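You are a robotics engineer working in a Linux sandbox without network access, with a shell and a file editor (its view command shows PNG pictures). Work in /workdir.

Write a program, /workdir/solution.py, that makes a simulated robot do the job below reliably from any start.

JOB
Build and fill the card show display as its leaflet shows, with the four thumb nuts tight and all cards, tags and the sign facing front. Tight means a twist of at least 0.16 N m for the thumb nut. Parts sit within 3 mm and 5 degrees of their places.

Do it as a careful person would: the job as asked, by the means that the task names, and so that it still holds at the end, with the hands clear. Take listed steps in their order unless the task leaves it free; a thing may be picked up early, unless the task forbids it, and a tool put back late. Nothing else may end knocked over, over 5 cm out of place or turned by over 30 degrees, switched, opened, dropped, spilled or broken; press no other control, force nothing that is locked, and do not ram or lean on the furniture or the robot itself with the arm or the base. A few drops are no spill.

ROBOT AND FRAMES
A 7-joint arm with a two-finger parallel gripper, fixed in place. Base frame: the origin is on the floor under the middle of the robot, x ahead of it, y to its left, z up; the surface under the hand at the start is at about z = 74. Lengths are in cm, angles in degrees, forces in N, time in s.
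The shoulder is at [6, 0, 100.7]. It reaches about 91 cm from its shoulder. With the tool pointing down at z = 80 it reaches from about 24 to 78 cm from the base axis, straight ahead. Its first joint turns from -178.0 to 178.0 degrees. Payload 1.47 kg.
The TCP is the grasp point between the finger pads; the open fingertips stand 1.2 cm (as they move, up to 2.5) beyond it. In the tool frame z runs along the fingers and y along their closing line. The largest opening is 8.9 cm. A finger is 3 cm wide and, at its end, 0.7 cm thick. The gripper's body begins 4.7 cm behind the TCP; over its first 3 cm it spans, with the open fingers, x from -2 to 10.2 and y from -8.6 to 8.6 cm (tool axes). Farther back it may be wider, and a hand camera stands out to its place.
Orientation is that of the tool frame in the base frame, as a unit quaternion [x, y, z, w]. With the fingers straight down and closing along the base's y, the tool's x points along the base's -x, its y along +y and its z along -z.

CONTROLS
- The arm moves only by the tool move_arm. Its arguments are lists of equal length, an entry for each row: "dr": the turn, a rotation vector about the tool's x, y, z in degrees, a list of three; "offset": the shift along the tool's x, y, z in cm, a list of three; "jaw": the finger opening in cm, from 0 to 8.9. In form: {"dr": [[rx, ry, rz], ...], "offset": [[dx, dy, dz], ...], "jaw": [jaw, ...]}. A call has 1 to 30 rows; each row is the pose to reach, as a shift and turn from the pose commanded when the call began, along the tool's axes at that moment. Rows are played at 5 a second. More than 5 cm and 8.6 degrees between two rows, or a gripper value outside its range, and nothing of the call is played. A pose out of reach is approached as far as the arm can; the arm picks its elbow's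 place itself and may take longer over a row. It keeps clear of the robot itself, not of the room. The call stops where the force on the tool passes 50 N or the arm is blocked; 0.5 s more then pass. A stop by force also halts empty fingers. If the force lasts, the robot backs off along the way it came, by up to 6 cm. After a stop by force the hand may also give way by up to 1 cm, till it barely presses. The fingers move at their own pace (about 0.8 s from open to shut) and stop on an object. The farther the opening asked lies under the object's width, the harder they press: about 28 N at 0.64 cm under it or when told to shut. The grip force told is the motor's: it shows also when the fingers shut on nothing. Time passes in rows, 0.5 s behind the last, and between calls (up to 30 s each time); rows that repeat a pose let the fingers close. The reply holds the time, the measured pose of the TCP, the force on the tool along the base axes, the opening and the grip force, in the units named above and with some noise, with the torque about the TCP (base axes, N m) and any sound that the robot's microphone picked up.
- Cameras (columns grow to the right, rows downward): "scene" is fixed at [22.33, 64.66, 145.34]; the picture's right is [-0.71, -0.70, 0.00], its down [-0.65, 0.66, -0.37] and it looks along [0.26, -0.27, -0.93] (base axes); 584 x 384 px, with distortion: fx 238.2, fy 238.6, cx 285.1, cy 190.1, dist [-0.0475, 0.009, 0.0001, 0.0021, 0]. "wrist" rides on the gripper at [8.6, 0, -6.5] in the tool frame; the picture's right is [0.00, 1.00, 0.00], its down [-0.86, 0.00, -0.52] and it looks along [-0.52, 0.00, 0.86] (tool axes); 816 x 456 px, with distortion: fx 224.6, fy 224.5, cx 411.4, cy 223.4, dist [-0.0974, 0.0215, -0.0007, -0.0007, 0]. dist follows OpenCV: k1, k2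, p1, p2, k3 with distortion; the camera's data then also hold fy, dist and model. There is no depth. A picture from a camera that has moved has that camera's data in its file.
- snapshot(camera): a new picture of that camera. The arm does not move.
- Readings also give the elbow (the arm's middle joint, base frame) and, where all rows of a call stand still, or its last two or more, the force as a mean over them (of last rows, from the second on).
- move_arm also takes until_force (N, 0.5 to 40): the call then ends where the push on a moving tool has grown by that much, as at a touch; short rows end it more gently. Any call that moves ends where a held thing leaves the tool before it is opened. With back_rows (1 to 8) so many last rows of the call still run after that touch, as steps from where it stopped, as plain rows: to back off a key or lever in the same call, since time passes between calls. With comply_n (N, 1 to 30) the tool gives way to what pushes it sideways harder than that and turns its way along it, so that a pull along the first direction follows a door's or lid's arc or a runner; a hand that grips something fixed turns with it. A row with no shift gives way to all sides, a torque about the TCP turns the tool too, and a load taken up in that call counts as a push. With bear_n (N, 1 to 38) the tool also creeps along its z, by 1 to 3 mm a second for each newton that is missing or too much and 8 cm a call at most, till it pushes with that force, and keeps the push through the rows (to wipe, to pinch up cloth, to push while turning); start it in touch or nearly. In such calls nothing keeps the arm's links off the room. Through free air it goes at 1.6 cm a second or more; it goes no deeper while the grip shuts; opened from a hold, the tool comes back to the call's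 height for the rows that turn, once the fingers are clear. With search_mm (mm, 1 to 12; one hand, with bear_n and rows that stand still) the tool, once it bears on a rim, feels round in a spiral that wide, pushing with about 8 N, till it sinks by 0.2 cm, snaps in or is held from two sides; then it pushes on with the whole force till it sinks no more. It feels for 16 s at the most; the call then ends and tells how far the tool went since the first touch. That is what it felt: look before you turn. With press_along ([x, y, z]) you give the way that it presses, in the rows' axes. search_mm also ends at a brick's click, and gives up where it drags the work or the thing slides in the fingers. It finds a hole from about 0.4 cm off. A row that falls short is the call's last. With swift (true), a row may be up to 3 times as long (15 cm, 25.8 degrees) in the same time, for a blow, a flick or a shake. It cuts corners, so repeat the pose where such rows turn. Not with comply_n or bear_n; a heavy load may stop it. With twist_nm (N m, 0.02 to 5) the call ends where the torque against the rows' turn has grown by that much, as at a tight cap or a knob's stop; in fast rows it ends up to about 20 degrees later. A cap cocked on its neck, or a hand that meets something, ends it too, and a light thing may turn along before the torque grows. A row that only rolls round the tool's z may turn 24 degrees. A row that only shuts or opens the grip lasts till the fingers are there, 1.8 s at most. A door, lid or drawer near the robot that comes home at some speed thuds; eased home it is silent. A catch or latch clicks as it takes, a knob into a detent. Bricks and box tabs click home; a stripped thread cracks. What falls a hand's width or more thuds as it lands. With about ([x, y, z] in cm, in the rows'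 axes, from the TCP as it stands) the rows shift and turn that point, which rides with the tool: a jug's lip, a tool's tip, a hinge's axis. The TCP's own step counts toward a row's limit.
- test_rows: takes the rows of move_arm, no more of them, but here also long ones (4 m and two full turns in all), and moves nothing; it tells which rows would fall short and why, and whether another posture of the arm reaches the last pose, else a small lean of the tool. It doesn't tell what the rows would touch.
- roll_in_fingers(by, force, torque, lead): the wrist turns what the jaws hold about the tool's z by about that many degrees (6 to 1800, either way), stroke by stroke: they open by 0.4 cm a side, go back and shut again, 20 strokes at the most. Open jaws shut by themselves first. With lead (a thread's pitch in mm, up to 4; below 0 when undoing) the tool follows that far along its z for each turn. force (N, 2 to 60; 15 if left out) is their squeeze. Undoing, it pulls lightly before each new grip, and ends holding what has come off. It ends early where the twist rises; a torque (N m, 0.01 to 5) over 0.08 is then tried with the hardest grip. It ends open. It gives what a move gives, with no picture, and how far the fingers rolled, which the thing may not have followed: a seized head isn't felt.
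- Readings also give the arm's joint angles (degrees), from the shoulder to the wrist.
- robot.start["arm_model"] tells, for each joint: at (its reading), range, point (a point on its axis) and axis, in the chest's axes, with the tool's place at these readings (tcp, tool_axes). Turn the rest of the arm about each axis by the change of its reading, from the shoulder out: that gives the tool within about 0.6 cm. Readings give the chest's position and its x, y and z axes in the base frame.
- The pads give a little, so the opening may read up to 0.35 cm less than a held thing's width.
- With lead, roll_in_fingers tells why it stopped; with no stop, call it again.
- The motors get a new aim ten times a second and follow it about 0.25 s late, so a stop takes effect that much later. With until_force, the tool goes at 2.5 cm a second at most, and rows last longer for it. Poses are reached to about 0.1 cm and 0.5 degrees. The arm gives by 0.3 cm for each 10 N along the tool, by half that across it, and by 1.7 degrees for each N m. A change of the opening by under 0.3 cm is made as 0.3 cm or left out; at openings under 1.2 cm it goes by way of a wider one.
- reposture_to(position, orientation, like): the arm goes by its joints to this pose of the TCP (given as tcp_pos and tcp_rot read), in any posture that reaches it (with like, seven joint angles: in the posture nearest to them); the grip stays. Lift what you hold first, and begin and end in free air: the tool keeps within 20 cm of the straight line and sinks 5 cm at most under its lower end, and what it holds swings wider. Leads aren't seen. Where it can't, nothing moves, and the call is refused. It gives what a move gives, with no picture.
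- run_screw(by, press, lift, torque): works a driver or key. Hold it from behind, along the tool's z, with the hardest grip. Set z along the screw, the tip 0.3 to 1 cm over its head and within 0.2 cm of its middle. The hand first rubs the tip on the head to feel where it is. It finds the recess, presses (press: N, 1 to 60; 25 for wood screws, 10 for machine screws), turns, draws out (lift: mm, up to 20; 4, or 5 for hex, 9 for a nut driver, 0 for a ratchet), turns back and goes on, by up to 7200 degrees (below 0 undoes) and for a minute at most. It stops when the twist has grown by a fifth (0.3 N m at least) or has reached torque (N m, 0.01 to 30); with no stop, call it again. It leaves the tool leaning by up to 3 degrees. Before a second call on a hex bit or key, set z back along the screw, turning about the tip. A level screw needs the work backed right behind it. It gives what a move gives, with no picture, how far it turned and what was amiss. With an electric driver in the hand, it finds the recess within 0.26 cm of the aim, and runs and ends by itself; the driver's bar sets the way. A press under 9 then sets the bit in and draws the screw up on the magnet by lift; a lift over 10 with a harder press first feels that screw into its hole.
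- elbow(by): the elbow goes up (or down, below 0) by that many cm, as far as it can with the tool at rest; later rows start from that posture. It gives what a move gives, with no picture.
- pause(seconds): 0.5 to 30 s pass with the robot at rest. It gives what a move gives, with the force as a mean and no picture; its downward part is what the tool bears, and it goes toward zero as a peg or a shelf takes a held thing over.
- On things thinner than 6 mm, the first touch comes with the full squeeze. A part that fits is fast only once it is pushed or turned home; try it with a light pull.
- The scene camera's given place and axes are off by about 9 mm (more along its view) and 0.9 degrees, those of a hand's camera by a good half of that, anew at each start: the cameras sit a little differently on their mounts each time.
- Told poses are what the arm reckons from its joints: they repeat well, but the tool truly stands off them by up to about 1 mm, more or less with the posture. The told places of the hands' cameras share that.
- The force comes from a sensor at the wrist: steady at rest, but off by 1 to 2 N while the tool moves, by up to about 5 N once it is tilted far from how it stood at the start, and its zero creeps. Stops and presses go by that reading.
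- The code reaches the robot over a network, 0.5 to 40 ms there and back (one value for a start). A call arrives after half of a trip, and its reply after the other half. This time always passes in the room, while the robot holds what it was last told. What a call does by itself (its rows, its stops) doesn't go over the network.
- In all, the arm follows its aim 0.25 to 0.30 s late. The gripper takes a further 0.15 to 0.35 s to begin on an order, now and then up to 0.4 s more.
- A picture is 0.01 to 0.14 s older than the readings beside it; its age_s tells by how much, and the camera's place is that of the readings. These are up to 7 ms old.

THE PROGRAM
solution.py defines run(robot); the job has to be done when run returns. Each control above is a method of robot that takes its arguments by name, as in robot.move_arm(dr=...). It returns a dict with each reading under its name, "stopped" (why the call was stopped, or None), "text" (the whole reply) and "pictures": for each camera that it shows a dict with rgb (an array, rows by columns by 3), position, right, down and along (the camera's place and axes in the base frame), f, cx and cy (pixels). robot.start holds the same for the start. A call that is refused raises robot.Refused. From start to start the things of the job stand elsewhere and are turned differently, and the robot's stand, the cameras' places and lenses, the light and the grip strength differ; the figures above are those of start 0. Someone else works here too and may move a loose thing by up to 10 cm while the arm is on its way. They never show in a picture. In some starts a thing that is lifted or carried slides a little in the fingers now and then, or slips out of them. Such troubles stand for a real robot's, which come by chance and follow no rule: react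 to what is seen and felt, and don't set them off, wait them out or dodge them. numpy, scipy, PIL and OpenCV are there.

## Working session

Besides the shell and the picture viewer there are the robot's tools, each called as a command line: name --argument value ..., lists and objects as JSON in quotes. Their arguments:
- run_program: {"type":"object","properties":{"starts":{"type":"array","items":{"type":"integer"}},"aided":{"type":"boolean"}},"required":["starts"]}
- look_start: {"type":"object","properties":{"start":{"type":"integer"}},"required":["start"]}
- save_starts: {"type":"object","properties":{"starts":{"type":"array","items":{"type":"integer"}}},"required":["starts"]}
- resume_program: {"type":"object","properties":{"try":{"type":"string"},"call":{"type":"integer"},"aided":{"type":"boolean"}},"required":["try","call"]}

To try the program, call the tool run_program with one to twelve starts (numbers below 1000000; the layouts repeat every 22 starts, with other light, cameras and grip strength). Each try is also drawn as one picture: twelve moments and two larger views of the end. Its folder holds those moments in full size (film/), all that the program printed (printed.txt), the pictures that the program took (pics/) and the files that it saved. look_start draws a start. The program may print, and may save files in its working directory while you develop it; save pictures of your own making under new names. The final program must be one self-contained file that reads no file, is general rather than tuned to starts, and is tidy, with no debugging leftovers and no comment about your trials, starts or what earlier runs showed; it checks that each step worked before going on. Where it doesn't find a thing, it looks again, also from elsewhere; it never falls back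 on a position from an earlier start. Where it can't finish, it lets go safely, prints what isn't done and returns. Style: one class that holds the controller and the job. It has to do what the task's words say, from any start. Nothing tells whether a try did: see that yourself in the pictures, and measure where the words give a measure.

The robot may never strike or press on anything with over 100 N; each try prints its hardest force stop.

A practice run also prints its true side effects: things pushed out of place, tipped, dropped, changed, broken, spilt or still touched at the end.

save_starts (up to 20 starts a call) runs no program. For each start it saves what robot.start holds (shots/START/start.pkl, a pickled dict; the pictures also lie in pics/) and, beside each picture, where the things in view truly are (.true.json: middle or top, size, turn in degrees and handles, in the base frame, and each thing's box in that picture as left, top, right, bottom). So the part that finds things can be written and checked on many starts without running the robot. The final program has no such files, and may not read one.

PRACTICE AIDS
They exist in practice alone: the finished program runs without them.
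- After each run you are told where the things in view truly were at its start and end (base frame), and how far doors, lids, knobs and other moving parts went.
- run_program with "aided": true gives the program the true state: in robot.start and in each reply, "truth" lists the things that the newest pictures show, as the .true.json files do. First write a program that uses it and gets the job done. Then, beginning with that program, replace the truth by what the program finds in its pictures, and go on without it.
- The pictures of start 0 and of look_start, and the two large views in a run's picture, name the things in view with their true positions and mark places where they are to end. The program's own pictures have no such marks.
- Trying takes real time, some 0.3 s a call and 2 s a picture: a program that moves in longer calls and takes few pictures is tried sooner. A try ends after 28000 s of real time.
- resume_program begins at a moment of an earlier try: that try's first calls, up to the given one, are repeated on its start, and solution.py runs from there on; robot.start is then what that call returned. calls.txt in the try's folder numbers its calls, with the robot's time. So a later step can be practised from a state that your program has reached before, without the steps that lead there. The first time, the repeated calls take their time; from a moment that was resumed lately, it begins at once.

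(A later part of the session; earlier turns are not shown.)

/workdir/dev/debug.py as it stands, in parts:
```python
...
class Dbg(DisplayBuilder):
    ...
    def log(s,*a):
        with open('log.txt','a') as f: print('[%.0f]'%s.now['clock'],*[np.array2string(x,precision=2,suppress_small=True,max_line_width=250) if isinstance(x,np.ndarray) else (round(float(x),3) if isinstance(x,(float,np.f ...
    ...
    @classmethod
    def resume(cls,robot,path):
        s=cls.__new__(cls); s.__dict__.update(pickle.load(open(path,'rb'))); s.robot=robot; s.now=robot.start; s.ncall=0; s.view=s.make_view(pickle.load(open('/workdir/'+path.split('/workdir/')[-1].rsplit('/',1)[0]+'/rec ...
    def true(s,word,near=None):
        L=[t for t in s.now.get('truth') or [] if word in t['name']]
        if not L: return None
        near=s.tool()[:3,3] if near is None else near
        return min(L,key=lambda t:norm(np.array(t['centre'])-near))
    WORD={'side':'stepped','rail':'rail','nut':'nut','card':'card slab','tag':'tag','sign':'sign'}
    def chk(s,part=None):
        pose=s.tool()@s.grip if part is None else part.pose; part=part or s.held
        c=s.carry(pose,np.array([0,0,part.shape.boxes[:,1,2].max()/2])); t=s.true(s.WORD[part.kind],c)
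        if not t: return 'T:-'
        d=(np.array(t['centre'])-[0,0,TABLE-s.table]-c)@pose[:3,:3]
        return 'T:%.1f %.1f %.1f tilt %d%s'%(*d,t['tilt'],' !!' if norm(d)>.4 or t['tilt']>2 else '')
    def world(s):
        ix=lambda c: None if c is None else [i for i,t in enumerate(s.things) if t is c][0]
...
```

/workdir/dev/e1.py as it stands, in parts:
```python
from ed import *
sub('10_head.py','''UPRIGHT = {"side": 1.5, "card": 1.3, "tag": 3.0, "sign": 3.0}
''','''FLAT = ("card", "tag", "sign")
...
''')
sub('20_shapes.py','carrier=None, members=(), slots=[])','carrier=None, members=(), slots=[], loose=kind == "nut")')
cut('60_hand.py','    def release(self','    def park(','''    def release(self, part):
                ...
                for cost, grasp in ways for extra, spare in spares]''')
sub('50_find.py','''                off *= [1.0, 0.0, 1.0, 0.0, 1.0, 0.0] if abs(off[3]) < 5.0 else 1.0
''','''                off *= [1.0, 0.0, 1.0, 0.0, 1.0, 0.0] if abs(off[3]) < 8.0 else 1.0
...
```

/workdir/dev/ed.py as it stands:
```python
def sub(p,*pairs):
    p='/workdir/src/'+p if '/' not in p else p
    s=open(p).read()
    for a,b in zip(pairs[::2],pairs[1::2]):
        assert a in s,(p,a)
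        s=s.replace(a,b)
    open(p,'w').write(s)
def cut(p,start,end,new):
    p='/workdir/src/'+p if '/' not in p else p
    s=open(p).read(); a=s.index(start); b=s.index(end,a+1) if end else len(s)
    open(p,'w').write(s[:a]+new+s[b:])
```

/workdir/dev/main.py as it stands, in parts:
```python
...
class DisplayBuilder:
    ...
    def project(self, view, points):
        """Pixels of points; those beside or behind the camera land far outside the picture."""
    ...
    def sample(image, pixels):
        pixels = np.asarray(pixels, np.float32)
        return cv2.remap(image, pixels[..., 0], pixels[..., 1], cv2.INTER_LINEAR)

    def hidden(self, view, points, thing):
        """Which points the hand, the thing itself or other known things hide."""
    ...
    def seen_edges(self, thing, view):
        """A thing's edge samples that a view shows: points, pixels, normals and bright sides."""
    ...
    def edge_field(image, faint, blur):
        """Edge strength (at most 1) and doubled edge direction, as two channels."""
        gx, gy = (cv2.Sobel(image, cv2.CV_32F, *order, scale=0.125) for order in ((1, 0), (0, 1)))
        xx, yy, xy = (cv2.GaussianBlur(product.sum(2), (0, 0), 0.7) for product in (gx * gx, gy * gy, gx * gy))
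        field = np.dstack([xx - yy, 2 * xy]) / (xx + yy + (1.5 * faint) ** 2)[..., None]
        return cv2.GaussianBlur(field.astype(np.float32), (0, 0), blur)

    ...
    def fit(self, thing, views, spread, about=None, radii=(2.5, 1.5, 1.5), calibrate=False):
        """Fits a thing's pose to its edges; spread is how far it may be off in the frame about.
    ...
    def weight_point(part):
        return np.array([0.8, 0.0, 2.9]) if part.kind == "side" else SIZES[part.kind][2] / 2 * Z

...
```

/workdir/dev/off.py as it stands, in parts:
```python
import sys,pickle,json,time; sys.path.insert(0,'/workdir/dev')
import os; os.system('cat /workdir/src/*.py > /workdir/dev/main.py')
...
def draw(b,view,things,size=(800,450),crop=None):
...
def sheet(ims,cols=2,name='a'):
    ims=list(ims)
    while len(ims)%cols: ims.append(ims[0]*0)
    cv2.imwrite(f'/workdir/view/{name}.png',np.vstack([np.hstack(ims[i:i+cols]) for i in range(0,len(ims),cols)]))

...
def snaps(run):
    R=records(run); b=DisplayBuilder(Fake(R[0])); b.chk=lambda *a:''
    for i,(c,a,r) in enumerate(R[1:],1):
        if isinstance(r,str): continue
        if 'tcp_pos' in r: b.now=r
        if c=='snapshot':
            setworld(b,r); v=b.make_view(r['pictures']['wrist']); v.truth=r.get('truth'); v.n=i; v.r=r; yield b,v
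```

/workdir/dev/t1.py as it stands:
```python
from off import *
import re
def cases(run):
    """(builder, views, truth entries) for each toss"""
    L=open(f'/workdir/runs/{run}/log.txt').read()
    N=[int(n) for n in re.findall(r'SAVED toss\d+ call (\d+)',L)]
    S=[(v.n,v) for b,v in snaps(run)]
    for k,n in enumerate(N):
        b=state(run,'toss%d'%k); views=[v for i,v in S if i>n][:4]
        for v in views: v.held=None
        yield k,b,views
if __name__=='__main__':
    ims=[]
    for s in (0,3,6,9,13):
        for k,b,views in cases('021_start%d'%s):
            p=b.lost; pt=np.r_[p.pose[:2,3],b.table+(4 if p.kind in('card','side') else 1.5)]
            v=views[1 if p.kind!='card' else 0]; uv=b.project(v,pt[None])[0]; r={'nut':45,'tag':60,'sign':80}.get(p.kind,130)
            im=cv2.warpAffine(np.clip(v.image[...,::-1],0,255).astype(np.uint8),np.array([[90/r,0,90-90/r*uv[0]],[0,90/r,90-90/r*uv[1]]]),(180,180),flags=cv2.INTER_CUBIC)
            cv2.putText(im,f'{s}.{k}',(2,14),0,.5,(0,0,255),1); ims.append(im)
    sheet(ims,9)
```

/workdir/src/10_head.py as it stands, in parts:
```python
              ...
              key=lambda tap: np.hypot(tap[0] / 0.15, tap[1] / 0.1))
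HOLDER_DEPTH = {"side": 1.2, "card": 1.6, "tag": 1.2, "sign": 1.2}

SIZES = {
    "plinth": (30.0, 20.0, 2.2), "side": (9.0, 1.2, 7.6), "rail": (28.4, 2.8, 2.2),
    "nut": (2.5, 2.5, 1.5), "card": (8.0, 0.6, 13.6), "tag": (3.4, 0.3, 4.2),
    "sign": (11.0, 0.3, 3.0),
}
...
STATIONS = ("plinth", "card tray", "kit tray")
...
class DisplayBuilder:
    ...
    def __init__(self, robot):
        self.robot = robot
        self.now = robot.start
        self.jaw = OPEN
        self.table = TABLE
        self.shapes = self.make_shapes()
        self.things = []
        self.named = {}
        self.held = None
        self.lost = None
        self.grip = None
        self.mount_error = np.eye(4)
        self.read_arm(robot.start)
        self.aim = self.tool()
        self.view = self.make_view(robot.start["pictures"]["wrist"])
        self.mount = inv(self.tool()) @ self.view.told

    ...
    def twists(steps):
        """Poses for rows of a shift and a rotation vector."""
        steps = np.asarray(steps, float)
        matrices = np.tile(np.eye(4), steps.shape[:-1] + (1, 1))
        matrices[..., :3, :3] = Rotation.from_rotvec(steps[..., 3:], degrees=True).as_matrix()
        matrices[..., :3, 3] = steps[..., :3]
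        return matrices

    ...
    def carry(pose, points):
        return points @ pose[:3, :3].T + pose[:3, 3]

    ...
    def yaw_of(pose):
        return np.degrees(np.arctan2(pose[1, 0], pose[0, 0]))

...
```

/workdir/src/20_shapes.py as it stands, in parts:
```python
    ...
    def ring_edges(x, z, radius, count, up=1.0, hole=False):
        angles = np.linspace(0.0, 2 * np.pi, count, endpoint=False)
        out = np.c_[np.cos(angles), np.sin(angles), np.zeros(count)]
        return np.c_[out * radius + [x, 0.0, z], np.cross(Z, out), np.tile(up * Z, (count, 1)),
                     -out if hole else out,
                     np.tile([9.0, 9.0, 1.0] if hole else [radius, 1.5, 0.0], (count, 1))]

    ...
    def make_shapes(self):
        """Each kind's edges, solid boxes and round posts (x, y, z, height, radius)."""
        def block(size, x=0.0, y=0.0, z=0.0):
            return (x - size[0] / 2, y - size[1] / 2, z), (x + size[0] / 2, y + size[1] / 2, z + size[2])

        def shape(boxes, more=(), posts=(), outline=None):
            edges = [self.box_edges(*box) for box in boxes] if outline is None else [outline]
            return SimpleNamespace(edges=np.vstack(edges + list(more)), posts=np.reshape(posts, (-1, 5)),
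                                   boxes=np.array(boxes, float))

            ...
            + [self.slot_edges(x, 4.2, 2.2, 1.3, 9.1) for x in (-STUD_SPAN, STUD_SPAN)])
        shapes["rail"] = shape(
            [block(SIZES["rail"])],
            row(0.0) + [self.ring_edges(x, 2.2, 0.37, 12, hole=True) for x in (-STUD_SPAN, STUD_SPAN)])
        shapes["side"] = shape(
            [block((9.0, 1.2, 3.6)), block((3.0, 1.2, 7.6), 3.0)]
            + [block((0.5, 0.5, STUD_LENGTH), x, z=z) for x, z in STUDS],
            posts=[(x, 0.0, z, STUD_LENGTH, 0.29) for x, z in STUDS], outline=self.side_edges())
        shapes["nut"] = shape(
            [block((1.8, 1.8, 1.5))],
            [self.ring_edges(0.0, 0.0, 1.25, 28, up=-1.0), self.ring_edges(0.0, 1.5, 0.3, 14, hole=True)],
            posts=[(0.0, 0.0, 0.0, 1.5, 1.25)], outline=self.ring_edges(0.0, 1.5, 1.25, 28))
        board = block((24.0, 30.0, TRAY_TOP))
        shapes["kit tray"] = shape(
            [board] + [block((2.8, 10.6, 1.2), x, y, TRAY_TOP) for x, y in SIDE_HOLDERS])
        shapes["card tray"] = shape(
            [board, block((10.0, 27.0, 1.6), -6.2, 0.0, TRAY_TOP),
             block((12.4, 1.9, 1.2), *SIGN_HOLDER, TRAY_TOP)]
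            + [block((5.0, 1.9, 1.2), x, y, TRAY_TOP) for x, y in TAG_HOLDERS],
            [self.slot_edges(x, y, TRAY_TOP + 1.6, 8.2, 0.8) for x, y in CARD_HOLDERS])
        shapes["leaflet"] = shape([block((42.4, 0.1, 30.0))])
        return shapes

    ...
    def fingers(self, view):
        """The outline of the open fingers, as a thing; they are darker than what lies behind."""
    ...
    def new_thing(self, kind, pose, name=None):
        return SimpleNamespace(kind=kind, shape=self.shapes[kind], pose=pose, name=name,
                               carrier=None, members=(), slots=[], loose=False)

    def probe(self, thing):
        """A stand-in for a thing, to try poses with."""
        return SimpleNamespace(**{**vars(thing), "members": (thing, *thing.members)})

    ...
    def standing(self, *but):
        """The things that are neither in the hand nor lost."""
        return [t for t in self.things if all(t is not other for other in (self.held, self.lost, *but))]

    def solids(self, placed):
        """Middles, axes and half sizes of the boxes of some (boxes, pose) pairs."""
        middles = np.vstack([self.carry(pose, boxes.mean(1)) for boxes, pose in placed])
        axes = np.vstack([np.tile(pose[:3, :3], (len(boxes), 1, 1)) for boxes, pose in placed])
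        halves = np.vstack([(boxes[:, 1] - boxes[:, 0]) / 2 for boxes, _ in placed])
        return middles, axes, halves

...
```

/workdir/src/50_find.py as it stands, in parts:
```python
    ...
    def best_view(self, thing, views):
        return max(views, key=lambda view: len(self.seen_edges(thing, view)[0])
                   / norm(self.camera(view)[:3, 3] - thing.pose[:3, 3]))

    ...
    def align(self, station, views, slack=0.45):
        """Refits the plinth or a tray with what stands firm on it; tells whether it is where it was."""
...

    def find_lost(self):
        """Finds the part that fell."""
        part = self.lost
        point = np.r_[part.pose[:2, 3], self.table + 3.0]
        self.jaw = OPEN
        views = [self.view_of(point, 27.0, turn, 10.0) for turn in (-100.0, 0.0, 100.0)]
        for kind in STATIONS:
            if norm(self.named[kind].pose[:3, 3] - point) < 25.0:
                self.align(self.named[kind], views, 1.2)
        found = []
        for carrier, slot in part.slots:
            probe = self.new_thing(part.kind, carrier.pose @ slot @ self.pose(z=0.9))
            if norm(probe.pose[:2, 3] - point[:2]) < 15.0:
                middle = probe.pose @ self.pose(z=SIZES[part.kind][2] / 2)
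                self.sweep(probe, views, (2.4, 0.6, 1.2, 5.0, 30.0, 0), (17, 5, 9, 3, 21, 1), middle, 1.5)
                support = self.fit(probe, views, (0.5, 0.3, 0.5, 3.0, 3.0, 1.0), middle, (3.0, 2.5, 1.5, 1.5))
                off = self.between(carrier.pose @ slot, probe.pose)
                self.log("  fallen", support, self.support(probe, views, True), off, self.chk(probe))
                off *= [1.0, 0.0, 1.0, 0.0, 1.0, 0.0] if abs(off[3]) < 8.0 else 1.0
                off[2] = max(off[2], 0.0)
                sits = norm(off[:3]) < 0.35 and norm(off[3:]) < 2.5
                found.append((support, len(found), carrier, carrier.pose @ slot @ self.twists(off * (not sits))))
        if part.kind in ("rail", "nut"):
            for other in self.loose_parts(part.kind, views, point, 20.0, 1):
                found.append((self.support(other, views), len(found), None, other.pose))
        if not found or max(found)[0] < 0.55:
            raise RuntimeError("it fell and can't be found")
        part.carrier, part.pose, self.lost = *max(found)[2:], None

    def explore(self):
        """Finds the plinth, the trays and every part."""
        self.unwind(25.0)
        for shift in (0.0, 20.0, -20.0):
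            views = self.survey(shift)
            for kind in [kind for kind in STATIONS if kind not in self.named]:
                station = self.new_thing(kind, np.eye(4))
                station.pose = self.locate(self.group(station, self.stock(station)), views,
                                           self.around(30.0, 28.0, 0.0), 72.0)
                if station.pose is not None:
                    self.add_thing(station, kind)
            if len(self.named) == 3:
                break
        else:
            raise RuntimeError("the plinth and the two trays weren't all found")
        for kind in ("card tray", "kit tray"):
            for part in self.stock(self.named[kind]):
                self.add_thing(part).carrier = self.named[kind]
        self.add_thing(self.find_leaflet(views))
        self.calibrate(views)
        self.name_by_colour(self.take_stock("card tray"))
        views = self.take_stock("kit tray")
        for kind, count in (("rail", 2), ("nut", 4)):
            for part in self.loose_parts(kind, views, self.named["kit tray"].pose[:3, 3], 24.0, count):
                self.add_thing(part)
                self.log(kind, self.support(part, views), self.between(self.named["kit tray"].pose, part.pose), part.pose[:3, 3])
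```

View /workdir/view/a.png

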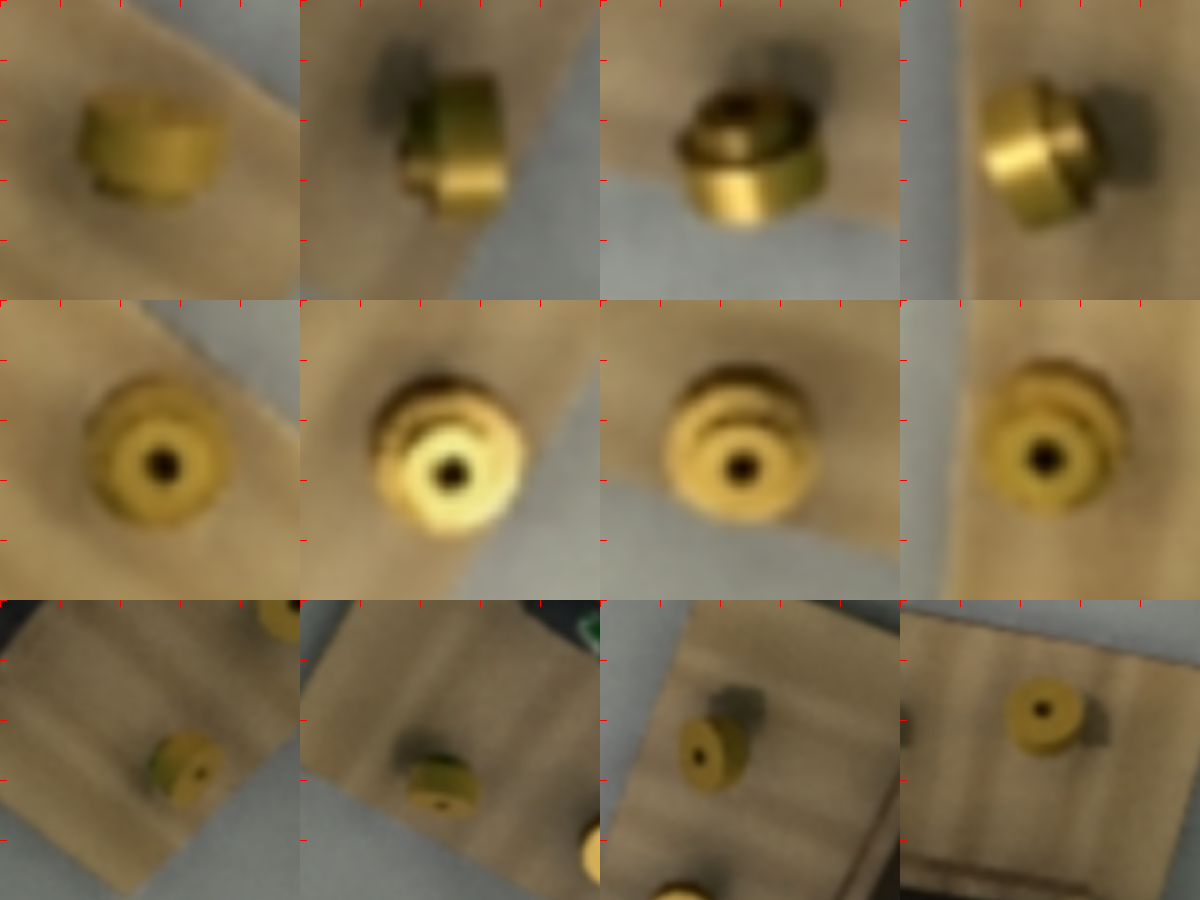

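```bash
cd /workdir && python3 - <<'E'
import sys; sys.path.insert(0,'dev')
from ed import *
cut('20_shapes.py','        shapes["nut"] = shape(','        board = ','''        shapes["nut"] = shape(
            [block((1.8, 1.8, 1.0), z=0.5), block((1.15, 1.15, 0.5))],
            [self.ring_edges(0.0, 0.5, 1.25, 28, -1.0), self.ring_edges(0.0, 0.0, 0.8, 20, -1.0),
             self.ring_edges(0.0, 1.5, 0.3, 14, hole=True), self.ring_edges(0.0, 0.0, 0.3, 14, -1.0, True)],
            posts=[(0.0, 0.0, 0.5, 1.0, 1.25), (0.0, 0.0, 0.0, 0.5, 0.8)],
            outline=self.ring_edges(0.0, 1.5, 1.25, 28))
''')
sub('20_shapes.py','[radius, 1.5, 0.0]','[radius, 1.0, 0.0]')
cut('50_find.py','    def find_lost(','    def explore(','')
E
cat > src/55_lost.py <<'E'

    # ------------------------------------------------------------------ finding a part that fell

    def strange_edges(self, view):
        """A view's edge field without the edges of the hand and of the known things."""
        keep = np.ones(view.image.shape[:2], np.float32)
        for thing in self.standing() + [self.fingers(view)]:
            _, pixels, normals, _ = self.seen_edges(thing, view)
            along = 4.0 * normals[:, ::-1] * [-1.0, 1.0]
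            cv2.polylines(keep, list(np.rint(np.stack([pixels - along, pixels + along], 1)).astype(np.int32)),
                          False, 0.25, 2)
        return self.edge_field(view.image, view.faint, 0.5) * keep[..., None]

    def heights(self, points, cell=0.2):
        """The height of whatever is known to lie under each of some points."""
        low = points.reshape(-1, 3).min(0)[:2]
        cells = np.rint((points[..., :2] - low) / cell).astype(int)
        chart = np.full(cells.reshape(-1, 2).max(0)[::-1] + 1, self.table, np.float32)
        signs = np.array(list(itertools.product((-1.0, 1.0), repeat=3)))
        boxes = self.solids([(t.shape.boxes, t.pose) for t in self.standing() if t.kind != "leaflet"])
        corners = [middle + (signs * half) @ axes.T for middle, axes, half in zip(*boxes)]
        for box in sorted(corners, key=lambda box: box[:, 2].max()):
            outline = cv2.convexHull(np.rint((box[:, :2] - low) / cell).astype(np.int32))
            cv2.fillConvexPoly(chart, outline, float(box[:, 2].max()))
        return chart[cells[..., 1], cells[..., 0]]

    def guesses(self, part, spread, count):
        """Random poses in which a part may have come to rest; most parts fall over their foot."""
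        dice, middle = self.dice, self.weight_point(part)
        rolls = np.choose(dice.integers(4, size=count), [
            dice.normal(0.0, 12.0, count), dice.uniform(-180.0, 180.0, count),
            dice.normal(95.0, 15.0, count), dice.normal(-95.0, 15.0, count)])
        if part.kind in ("nut", "rail"):
            rolls = np.where(dice.random(count) < 0.7, dice.choice(LYING[part.kind], count), rolls)
        wild = dice.random((2, count)) < (1.0 if part.kind == "nut" else 0.25)
        yaws = self.yaw_of(part.pose) + np.where(wild[0], dice.uniform(-180.0, 180.0, count),
                                                 dice.normal(0.0, 6.0, count))
        pitches = dice.normal(0.0, 3.0, count) * (1.0 + 3.0 * wild[1]) * (part.kind != "nut")
        poses = np.tile(np.eye(4), (count, 1, 1))
        poses[:, :3, :3] = Rotation.from_euler("ZYX", np.c_[yaws, pitches, rolls], degrees=True).as_matrix()
        poses[:, :3, 3] = self.carry(part.pose, middle) - poses[:, :3, :3] @ middle
        poses[:, :2, 3] += dice.normal(0.0, spread, (count, 2)) * dice.choice((0.3, 1.0), (count, 1))
        outline = part.shape.edges[::1 + len(part.shape.edges) // 50, :3]
        points = outline @ poses[:, :3, :3].transpose(0, 2, 1) + poses[:, None, :3, 3]
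        sunk = (np.abs(rolls) < 12.0) * dice.uniform(-0.7, 1.3, count).clip(0.0, 1.0)
        poses[:, 2, 3] += (self.heights(points) - points[..., 2]).max(1) - sunk * HOLDER_DEPTH.get(part.kind, 0.0)
        return poses

    def likeness(self, part, poses, views, fields, samples):
        """How well each of many poses of a part meets the edge fields of some views."""
        edges = part.shape.edges[self.dice.permutation(len(part.shape.edges))[:samples]].astype(np.float32)
        scores = []
        for some in np.array_split(poses, 1 + len(poses) // 4000):
            turns = some[:, :3, :3].transpose(0, 2, 1)
            points, along = edges[:, :3] @ turns + some[:, None, :3, 3], edges[:, 3:6] @ turns
            found = total = 0.0
            for view, field in zip(views, fields):
                camera = self.camera(view)
                sight = (turns @ (camera[:3, 3] - some[:, :3, 3])[..., None])[..., 0]
                facing = np.maximum(*(sight @ edges[:, face].T for face in (slice(6, 9), slice(9, 12)))) > 0.0
                local, run = (points - camera[:3, 3]) @ camera[:3, :3], along @ camera[:3, :3]
                u, v = (run[..., i] * local[..., 2] - local[..., i] * run[..., 2] for i in (0, 1))
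                seen = self.sample(field, self.project(view, points))
                found += (facing * (seen[..., 0] * (v * v - u * u) - seen[..., 1] * 2 * u * v)
                          / (u * u + v * v + 1e-6)).sum(1)
                total += facing.sum(1)
            scores.append(found / np.maximum(total, 1))
        return np.concatenate(scores)

    def likely_poses(self, part, views, spread):
        """The best few of many guessed poses, each of which has climbed toward the pictures."""
        strange = [self.strange_edges(view) for view in views]
        poses = np.vstack([part.pose[None], self.guesses(part, spread, 60000)])
        middle, reach = self.pose(*self.weight_point(part)), max(SIZES[part.kind]) / 2
        for blur, keep, brood, step in ((3.0, 1500, 1, 0.0), (2.5, 600, 14, 0.35), (2.0, 250, 24, 0.25),
                                        (1.5, 100, 40, 0.15), (1.0, 50, 60, 0.1), (1.0, 50, 60, 0.05)):
            fields = [cv2.GaussianBlur(field, (0, 0), blur) for field in strange]
            steps = self.dice.normal(0.0, step, (len(poses), brood, 6)) * np.repeat([1.0, 70.0 / reach], 3)
            steps[:, 0] = 0.0
            poses = poses[:, None] @ middle @ self.twists(steps.reshape(-1, 6)).reshape(-1, brood, 4, 4) @ inv(middle)
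            scores = self.likeness(part, poses.reshape(-1, 4, 4), views, fields, 80 if step else 40).reshape(-1, brood)
            order = np.argsort(-scores.max(1))
            poses, scores = poses[order, scores.argmax(1)[order]], scores.max(1)[order]
            places = np.rint((poses @ middle)[:, :3, 3] / 0.5)
            kinds = np.c_[places, np.rint(3.0 * np.abs(poses[:, :3, 2]))]
            first = np.sort(np.unique(kinds, axis=0, return_index=True)[1])[:keep]
            poses, scores = poses[first], scores[first]
        return poses[:8], scores[:8]
E
python3 - <<'E'
import sys; sys.path.insert(0,'/workdir/dev')
from ed import *
sub('10_head.py','HOLDER_DEPTH = {','LYING = {"nut": (0.0, 48.0, 90.0, 180.0), "rail": (0.0, 0.0, 90.0, -90.0, 180.0)}\nHOLDER_DEPTH = {','        self.mount_error = np.eye(4)\n','        self.mount_error = np.eye(4)\n        self.dice = np.random.default_rng(1)\n')
E
cat > dev/t3.py <<'E'
from t1 import *
ims=[]; WORD={'side':'stepped','rail':'rail','nut':'nut','card':'card slab','tag':'tag','sign':'sign'}
only=sys.argv[1].split(',') if len(sys.argv)>1 else None
for s in (0,3,6,9,13):
    extra=[]
    for k,b,views in cases('021_start%d'%s):
        b.shapes=b.make_shapes(); b.dice=np.random.default_rng(1); b.log=lambda *a:None
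        for t in b.things: t.shape=b.shapes[t.kind]
        p=b.lost
        if only and p.kind not in only: continue
        b.things+=extra
        for kind in STATIONS:
            if norm(b.named[kind].pose[:2,3]-p.pose[:2,3])<25: b.align(b.named[kind],views,1.2)
        t0=time.time(); P,S=b.likely_poses(p,views,6.0); t1=time.time()-t0
        R=[]
        for pose,sc in zip(P,S):
            q=b.probe(p); q.pose=pose; sup=b.fit(q,views,(.3,.3,.3,5,5,5),pose@b.pose(*b.weight_point(p)),(2.,1.5,1.5)); R.append((sup,sc,len(R),q))
        sup,sc,i,q=max(R,key=lambda r:r[0]+r[1])
        c=b.carry(q.pose,np.array([0,0,q.shape.boxes[:,1,2].max()/2]))
        T=[t for v in views for t in v.truth if WORD[p.kind] in t['name']]; t=min(T,key=lambda t:norm(np.array(t['centre'])-c),default=None)
        print(s,k,p.kind,'%.1fs'%t1,'i',i,'sup %.2f sc %.2f'%(sup,sc),'tilt %.0f'%np.degrees(np.arccos(q.pose[2,2])),'|',t and (np.round(np.array(t['centre'])-c,1),t['tilt']),np.array([r[0] for r in R[:4]]))
        extra.append(b.new_thing(p.kind,q.pose))
        v=b.best_view(q,views); im=draw(b,v,[q],(180,180)); cv2.putText(im,f'{s}.{k}',(2,14),0,.5,(0,0,255),1); ims.append(im)
sheet(ims,9)
E
cd dev; time python3 t3.py
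```

```text
0 0 nut 2.6s i 0 sup 0.93 sc 0.54 tilt 2 | (array([-9.5, -6.3,  0. ]), 0) [0.93 0.91 0.91 0.91]
0 1 nut 2.5s i 0 sup 0.91 sc 0.54 tilt 4 | (array([-5. , -6.4,  0. ]), 0) [0.91 0.85 0.85 0.82]
0 2 nut 2.4s i 0 sup 0.87 sc 0.49 tilt 179 | (array([ 0.1, -0.1,  0. ]), 180) [0.87 0.86 0.67 0.72]
0 3 side 2.4s i 0 sup 0.78 sc 0.45 tilt 0 | (array([ 0.1, -0.1,  0.1]), 0) [0.78 0.78 0.78 0.78]
0 4 sign 2.5s i 2 sup 0.94 sc 0.73 tilt 86 | (array([ 0.2, -0. ,  0.1]), 90) [0.89 0.89 0.94 0.89]
0 5 tag 2.5s i 0 sup 0.57 sc 0.63 tilt 128 | (array([-5.8, -4. , -0.3]), 0) [0.57 0.39 0.47 0.45]
0 6 tag 2.6s i 1 sup 0.86 sc 0.71 tilt 116 | (array([0.2, 0. , 0. ]), 112) [0.85 0.86 0.83 0.85]
0 7 card 2.6s i 0 sup 0.83 sc 0.46 tilt 1 | (array([0.1, 0. , 0.3]), 0) [0.83 0.36 0.47 0.44]
0 8 card 2.6s i 1 sup 0.80 sc 0.56 tilt 0 | (array([ 0.2, -0.1,  0. ]), 0) [0.79 0.8  0.65 0.55]
3 0 nut 2.4s i 4 sup 0.31 sc 0.35 tilt 69 | (array([6.8, 3.2, 1.6]), 90) [0.2  0.29 0.21 0.18]
3 1 nut 2.5s i 2 sup 0.89 sc 0.49 tilt 3 | (array([-11.7, -10.9,   0.4]), 90) [0.88 0.87 0.89 0.81]
3 2 nut 2.5s i 6 sup 0.57 sc 0.31 tilt 67 | (array([-22.5,   4.3,  -0.4]), 90) [0.4  0.31 0.34 0.29]
3 3 side 2.5s i 0 sup 0.72 sc 0.39 tilt 0 | (array([-0. ,  0. ,  0.2]), 0) [0.72 0.72 0.3  0.25]
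3 4 sign 2.5s i 0 sup 0.91 sc 0.68 tilt 100 | (array([ 0. , -0. , -0.2]), 90) [0.91 0.9  0.9  0.88]
3 5 tag 2.5s i 5 sup 0.63 sc 0.59 tilt 39 | (array([-6.4, -4.1,  3.1]), 1) [0.4  0.55 0.4  0.5 ]
3 6 tag 2.5s i 0 sup 0.84 sc 0.74 tilt 115 | (array([0., 0., 0.]), 109) [0.84 0.83 0.6  0.61]
3 7 card 2.5s i 0 sup 0.85 sc 0.63 tilt 0 | (array([-0.,  0.,  0.]), 0) [0.85 0.85 0.79 0.63]
3 8 card 2.4s i 1 sup 0.76 sc 0.53 tilt 14 | (array([0.1, 0.1, 0. ]), 14) [0.74 0.76 0.55 0.51]
6 0 nut 2.4s i 0 sup 0.39 sc 0.55 tilt 127 | (array([-12.4, -28.2,  -0.4]), 0) [0.39 0.35 0.31 0.35]
6 1 nut 2.4s i 6 sup 0.83 sc 0.43 tilt 6 | (array([-13.5, -13.8,   0. ]), 0) [0.39 0.32 0.27 0.8 ]
6 2 nut 2.3s i 6 sup 0.84 sc 0.41 tilt 5 | (array([ 0., -0.,  0.]), 0) [0.74 0.78 0.77 0.72]
6 3 side 2.4s i 3 sup 0.54 sc 0.35 tilt 0 | (array([ 0.1, -0.1,  0.2]), 0) [0.2  0.26 0.27 0.54]
6 4 sign 2.4s i 0 sup 0.85 sc 0.54 tilt 1 | (array([ 0.2, -0. ,  0. ]), 1) [0.85 0.83 0.43 0.45]
6 5 tag 2.5s i 0 sup 0.84 sc 0.77 tilt 117 | (array([0.1, 0. , 0.1]), 110) [0.84 0.85 0.86 0.82]
6 6 tag 2.5s i 3 sup 0.72 sc 0.53 tilt 75 | (array([-0.2, -0.3, -0. ]), 110) [0.18 0.22 0.1  0.72]
6 7 card 2.5s i 1 sup 0.73 sc 0.58 tilt 24 | (array([0.2, 0.1, 0.1]), 24) [0.72 0.73 0.73 0.59]
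6 8 card 2.6s i 0 sup 0.76 sc 0.53 tilt 1 | (array([ 0. , -0. ,  0.1]), 0) [0.76 0.76 0.47 0.43]
9 0 nut 2.4s i 1 sup 0.83 sc 0.44 tilt 177 | (array([ 0.4, -2.8, -0.1]), 0) [0.82 0.83 0.62 0.6 ]
9 1 side 2.4s i 0 sup 0.70 sc 0.45 tilt 8 | (array([-0.1,  0. ,  0.1]), 8) [0.7  0.69 0.71 0.52]
9 2 sign 2.4s i 0 sup 0.91 sc 0.68 tilt 64 | (array([ 0. , -0. ,  0.1]), 111) [0.91 0.71 0.79 0.9 ]
9 3 tag 2.4s i 5 sup 0.75 sc 0.64 tilt 69 | (array([-0.7, -0.9, -0.5]), 108) [0.6  0.62 0.52 0.54]
9 4 tag 2.4s i 0 sup 0.73 sc 0.56 tilt 0 | (array([ 0., -0., -0.]), 0) [0.73 0.57 0.26 0.52]
9 5 card 2.4s i 1 sup 0.69 sc 0.67 tilt 105 | (array([-0.3, -0.4,  0.2]), 102) [0.64 0.69 0.57 0.56]
9 6 card 2.4s i 6 sup 0.72 sc 0.47 tilt 27 | (array([-0.2, -0.1, -0.3]), 27) [0.68 0.45 0.39 0.51]
13 0 nut 2.3s i 6 sup 0.46 sc 0.47 tilt 59 | (array([-17.8, -29.4,   1.5]), 0) [0.27 0.28 0.34 0.29]
13 1 nut 2.3s i 2 sup 0.91 sc 0.47 tilt 5 | (array([-0.1, -0.1,  0. ]), 0) [0.85 0.87 0.91 0.8 ]
13 2 nut 2.4s i 0 sup 0.88 sc 0.51 tilt 4 | (array([-3.5, -3.4,  0. ]), 0) [0.88 0.82 0.79 0.77]
13 3 side 2.6s i 0 sup 0.75 sc 0.41 tilt 77 | (array([-0. , -0.1,  0.1]), 79) [0.75 0.76 0.69 0.73]
13 4 sign 2.5s i 0 sup 0.94 sc 0.73 tilt 97 | (array([0., 0., 0.]), 90) [0.94 0.94 0.93 0.81]
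13 5 tag 2.5s i 0 sup 0.82 sc 0.70 tilt 114 | (array([0.1, 0. , 0. ]), 109) [0.82 0.81 0.82 0.81]
13 6 tag 2.6s i 0 sup 0.95 sc 0.70 tilt 93 | (array([-0.,  0., -0.]), 92) [0.95 0.94 0.57 0.55]
13 7 card 2.6s i 0 sup 0.70 sc 0.54 tilt 26 | (array([-0.1, -0.1, -0. ]), 26) [0.7  0.44 0.44 0.68]
13 8 card 2.7s i 0 sup 0.81 sc 0.55 tilt 26 | (array([0. , 0. , 0.1]), 27) [0.81 0.43 0.57 0.55]
real	2m16.346s
user	2m15.258s
sys	0m5.663s
```

View /workdir/view/a.png

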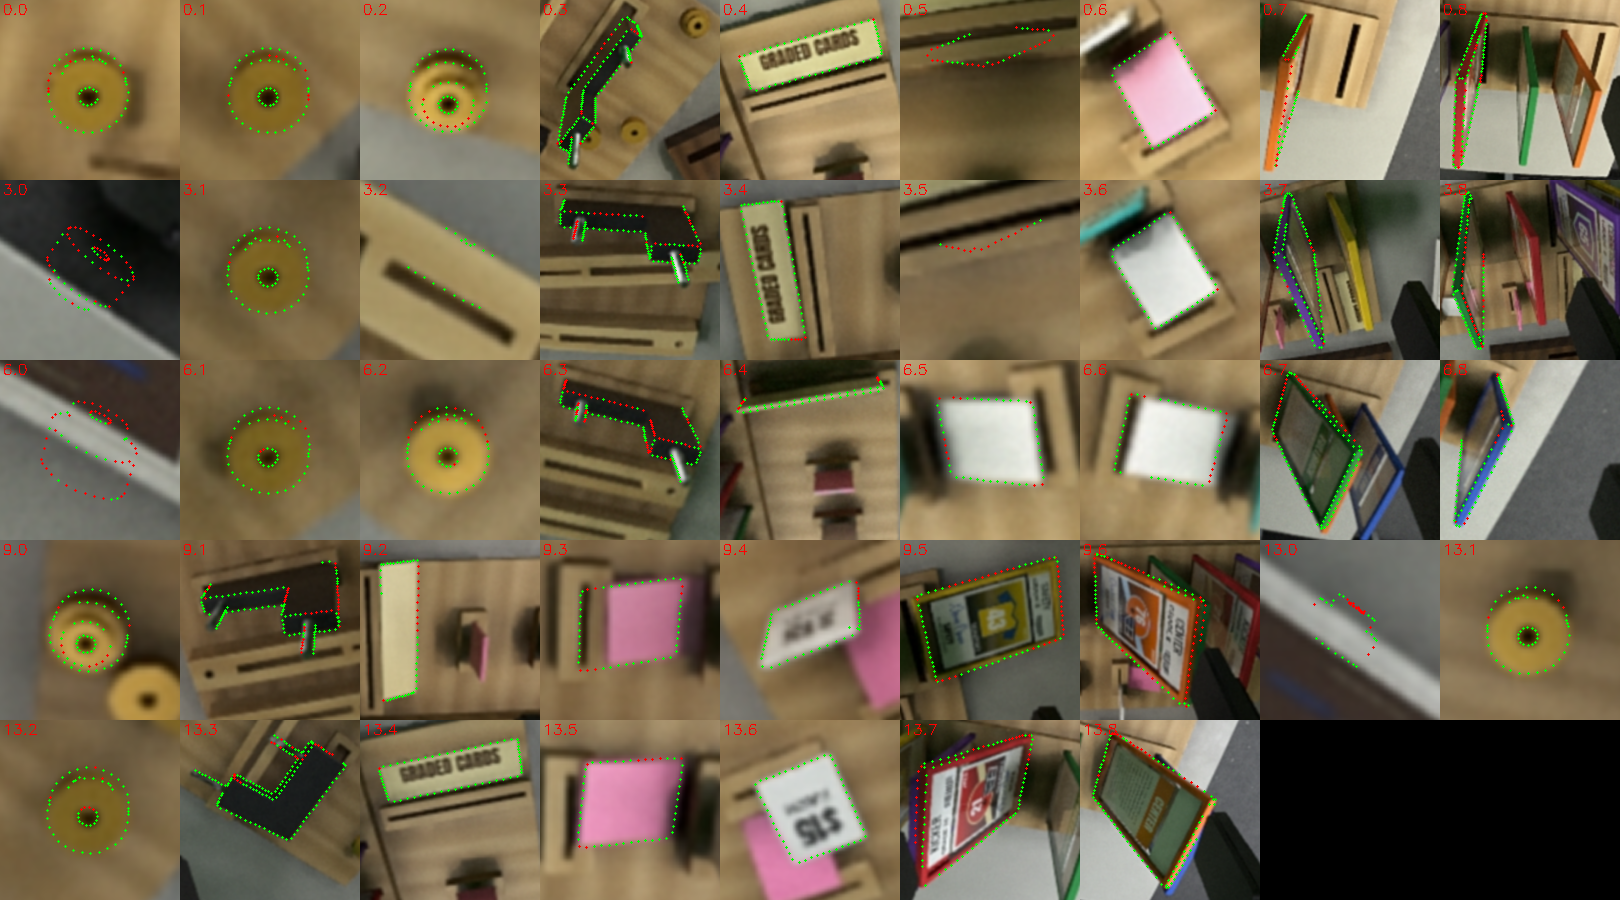

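```bash
cd /workdir/dev && cat > t4.py <<'E'
from off import *
import glob
D={}
for run in ['021_start%d'%s for s in (0,3,6,9,13)]+['017_start100','017_start107','017_start109','017_start112','018_start111']:
    V=[]
    for b,v in snaps(run):
        V.append(v)
        if any(t.kind=='nut' for t in b.things): break
    views=V[-5:-1]
    for t in b.things:
        if t.kind in('leaflet',): continue
        e=t.shape.edges; P=b.carry(t.pose,e[:,:3]-.17*(e[:,6:9]+e[:,9:12])); C=[]
        for v in views:
            ok=~b.hidden(v,b.carry(t.pose,e[:,:3]),t); uv=b.project(v,P); ok&=(uv>3).all(1)&(uv<[810,450]).all(1)
            if ok.any(): C.append(b.sample(v.image,uv[None])[0][ok])
        C=np.vstack(C); L=np.log(C+20); ch=L-L.mean(1,keepdims=True)
        D.setdefault(t.name if t.kind in('card','tag') else t.kind,[]).append(np.r_[np.median(ch,0),np.median(L.mean(1)),np.median(norm(ch-np.median(ch,0),axis=1)),L.mean(1).std()])
for k,v in D.items():
    v=np.array(v); m=v.mean(0); print(k.ljust(12),np.round(np.exp(m[:3]+m[3])-20),'between sd',v.std(0)[:4],'within',m[4:])
E
python3 t4.py
```

```text
plinth       [64. 51. 38.] between sd [0.01 0.01 0.01 0.06] within [0.06 0.25]
card tray    [120. 102.  71.] between sd [0.01 0.01 0.01 0.08] within [0.05 0.47]
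kit tray     [99. 84. 58.] between sd [0.01 0.01 0.02 0.14] within [0.04 0.37]
blue card    [37. 47. 75.] between sd [0.05 0.01 0.05 0.1 ] within [0.16 0.35]
orange card  [128.  73.  35.] between sd [0.02 0.01 0.02 0.07] within [0.08 0.37]
green card   [ 49. 102.  55.] between sd [0.01 0.02 0.01 0.09] within [0.08 0.3 ]
red card     [135.  48.  43.] between sd [0.02 0.01 0.01 0.07] within [0.09 0.25]
purple card  [ 85.  55. 115.] between sd [0.01 0.01 0.02 0.08] within [0.08 0.26]
yellow card  [149. 127.  29.] between sd [0.01 0.01 0.02 0.08] within [0.09 0.22]
teal tag     [ 79. 110.  89.] between sd [0.03 0.02 0.03 0.14] within [0.12 0.28]
white tag    [178. 166. 146.] between sd [0.01 0.01 0.01 0.07] within [0.05 0.32]
pink tag     [183. 120. 125.] between sd [0.01 0.01 0.01 0.07] within [0.05 0.28]
sign         [178. 165. 124.] between sd [0.01 0.01 0.01 0.11] within [0.01 0.14]
side         [42. 38. 30.] between sd [0.01 0.01 0.02 0.13] within [0.08 0.25]
rail         [138. 120.  82.] between sd [0.01 0.01 0.01 0.12] within [0.03 0.22]
nut          [141. 112.  51.] between sd [0.02 0.01 0.03 0.18] within [0.06 0.32]
```

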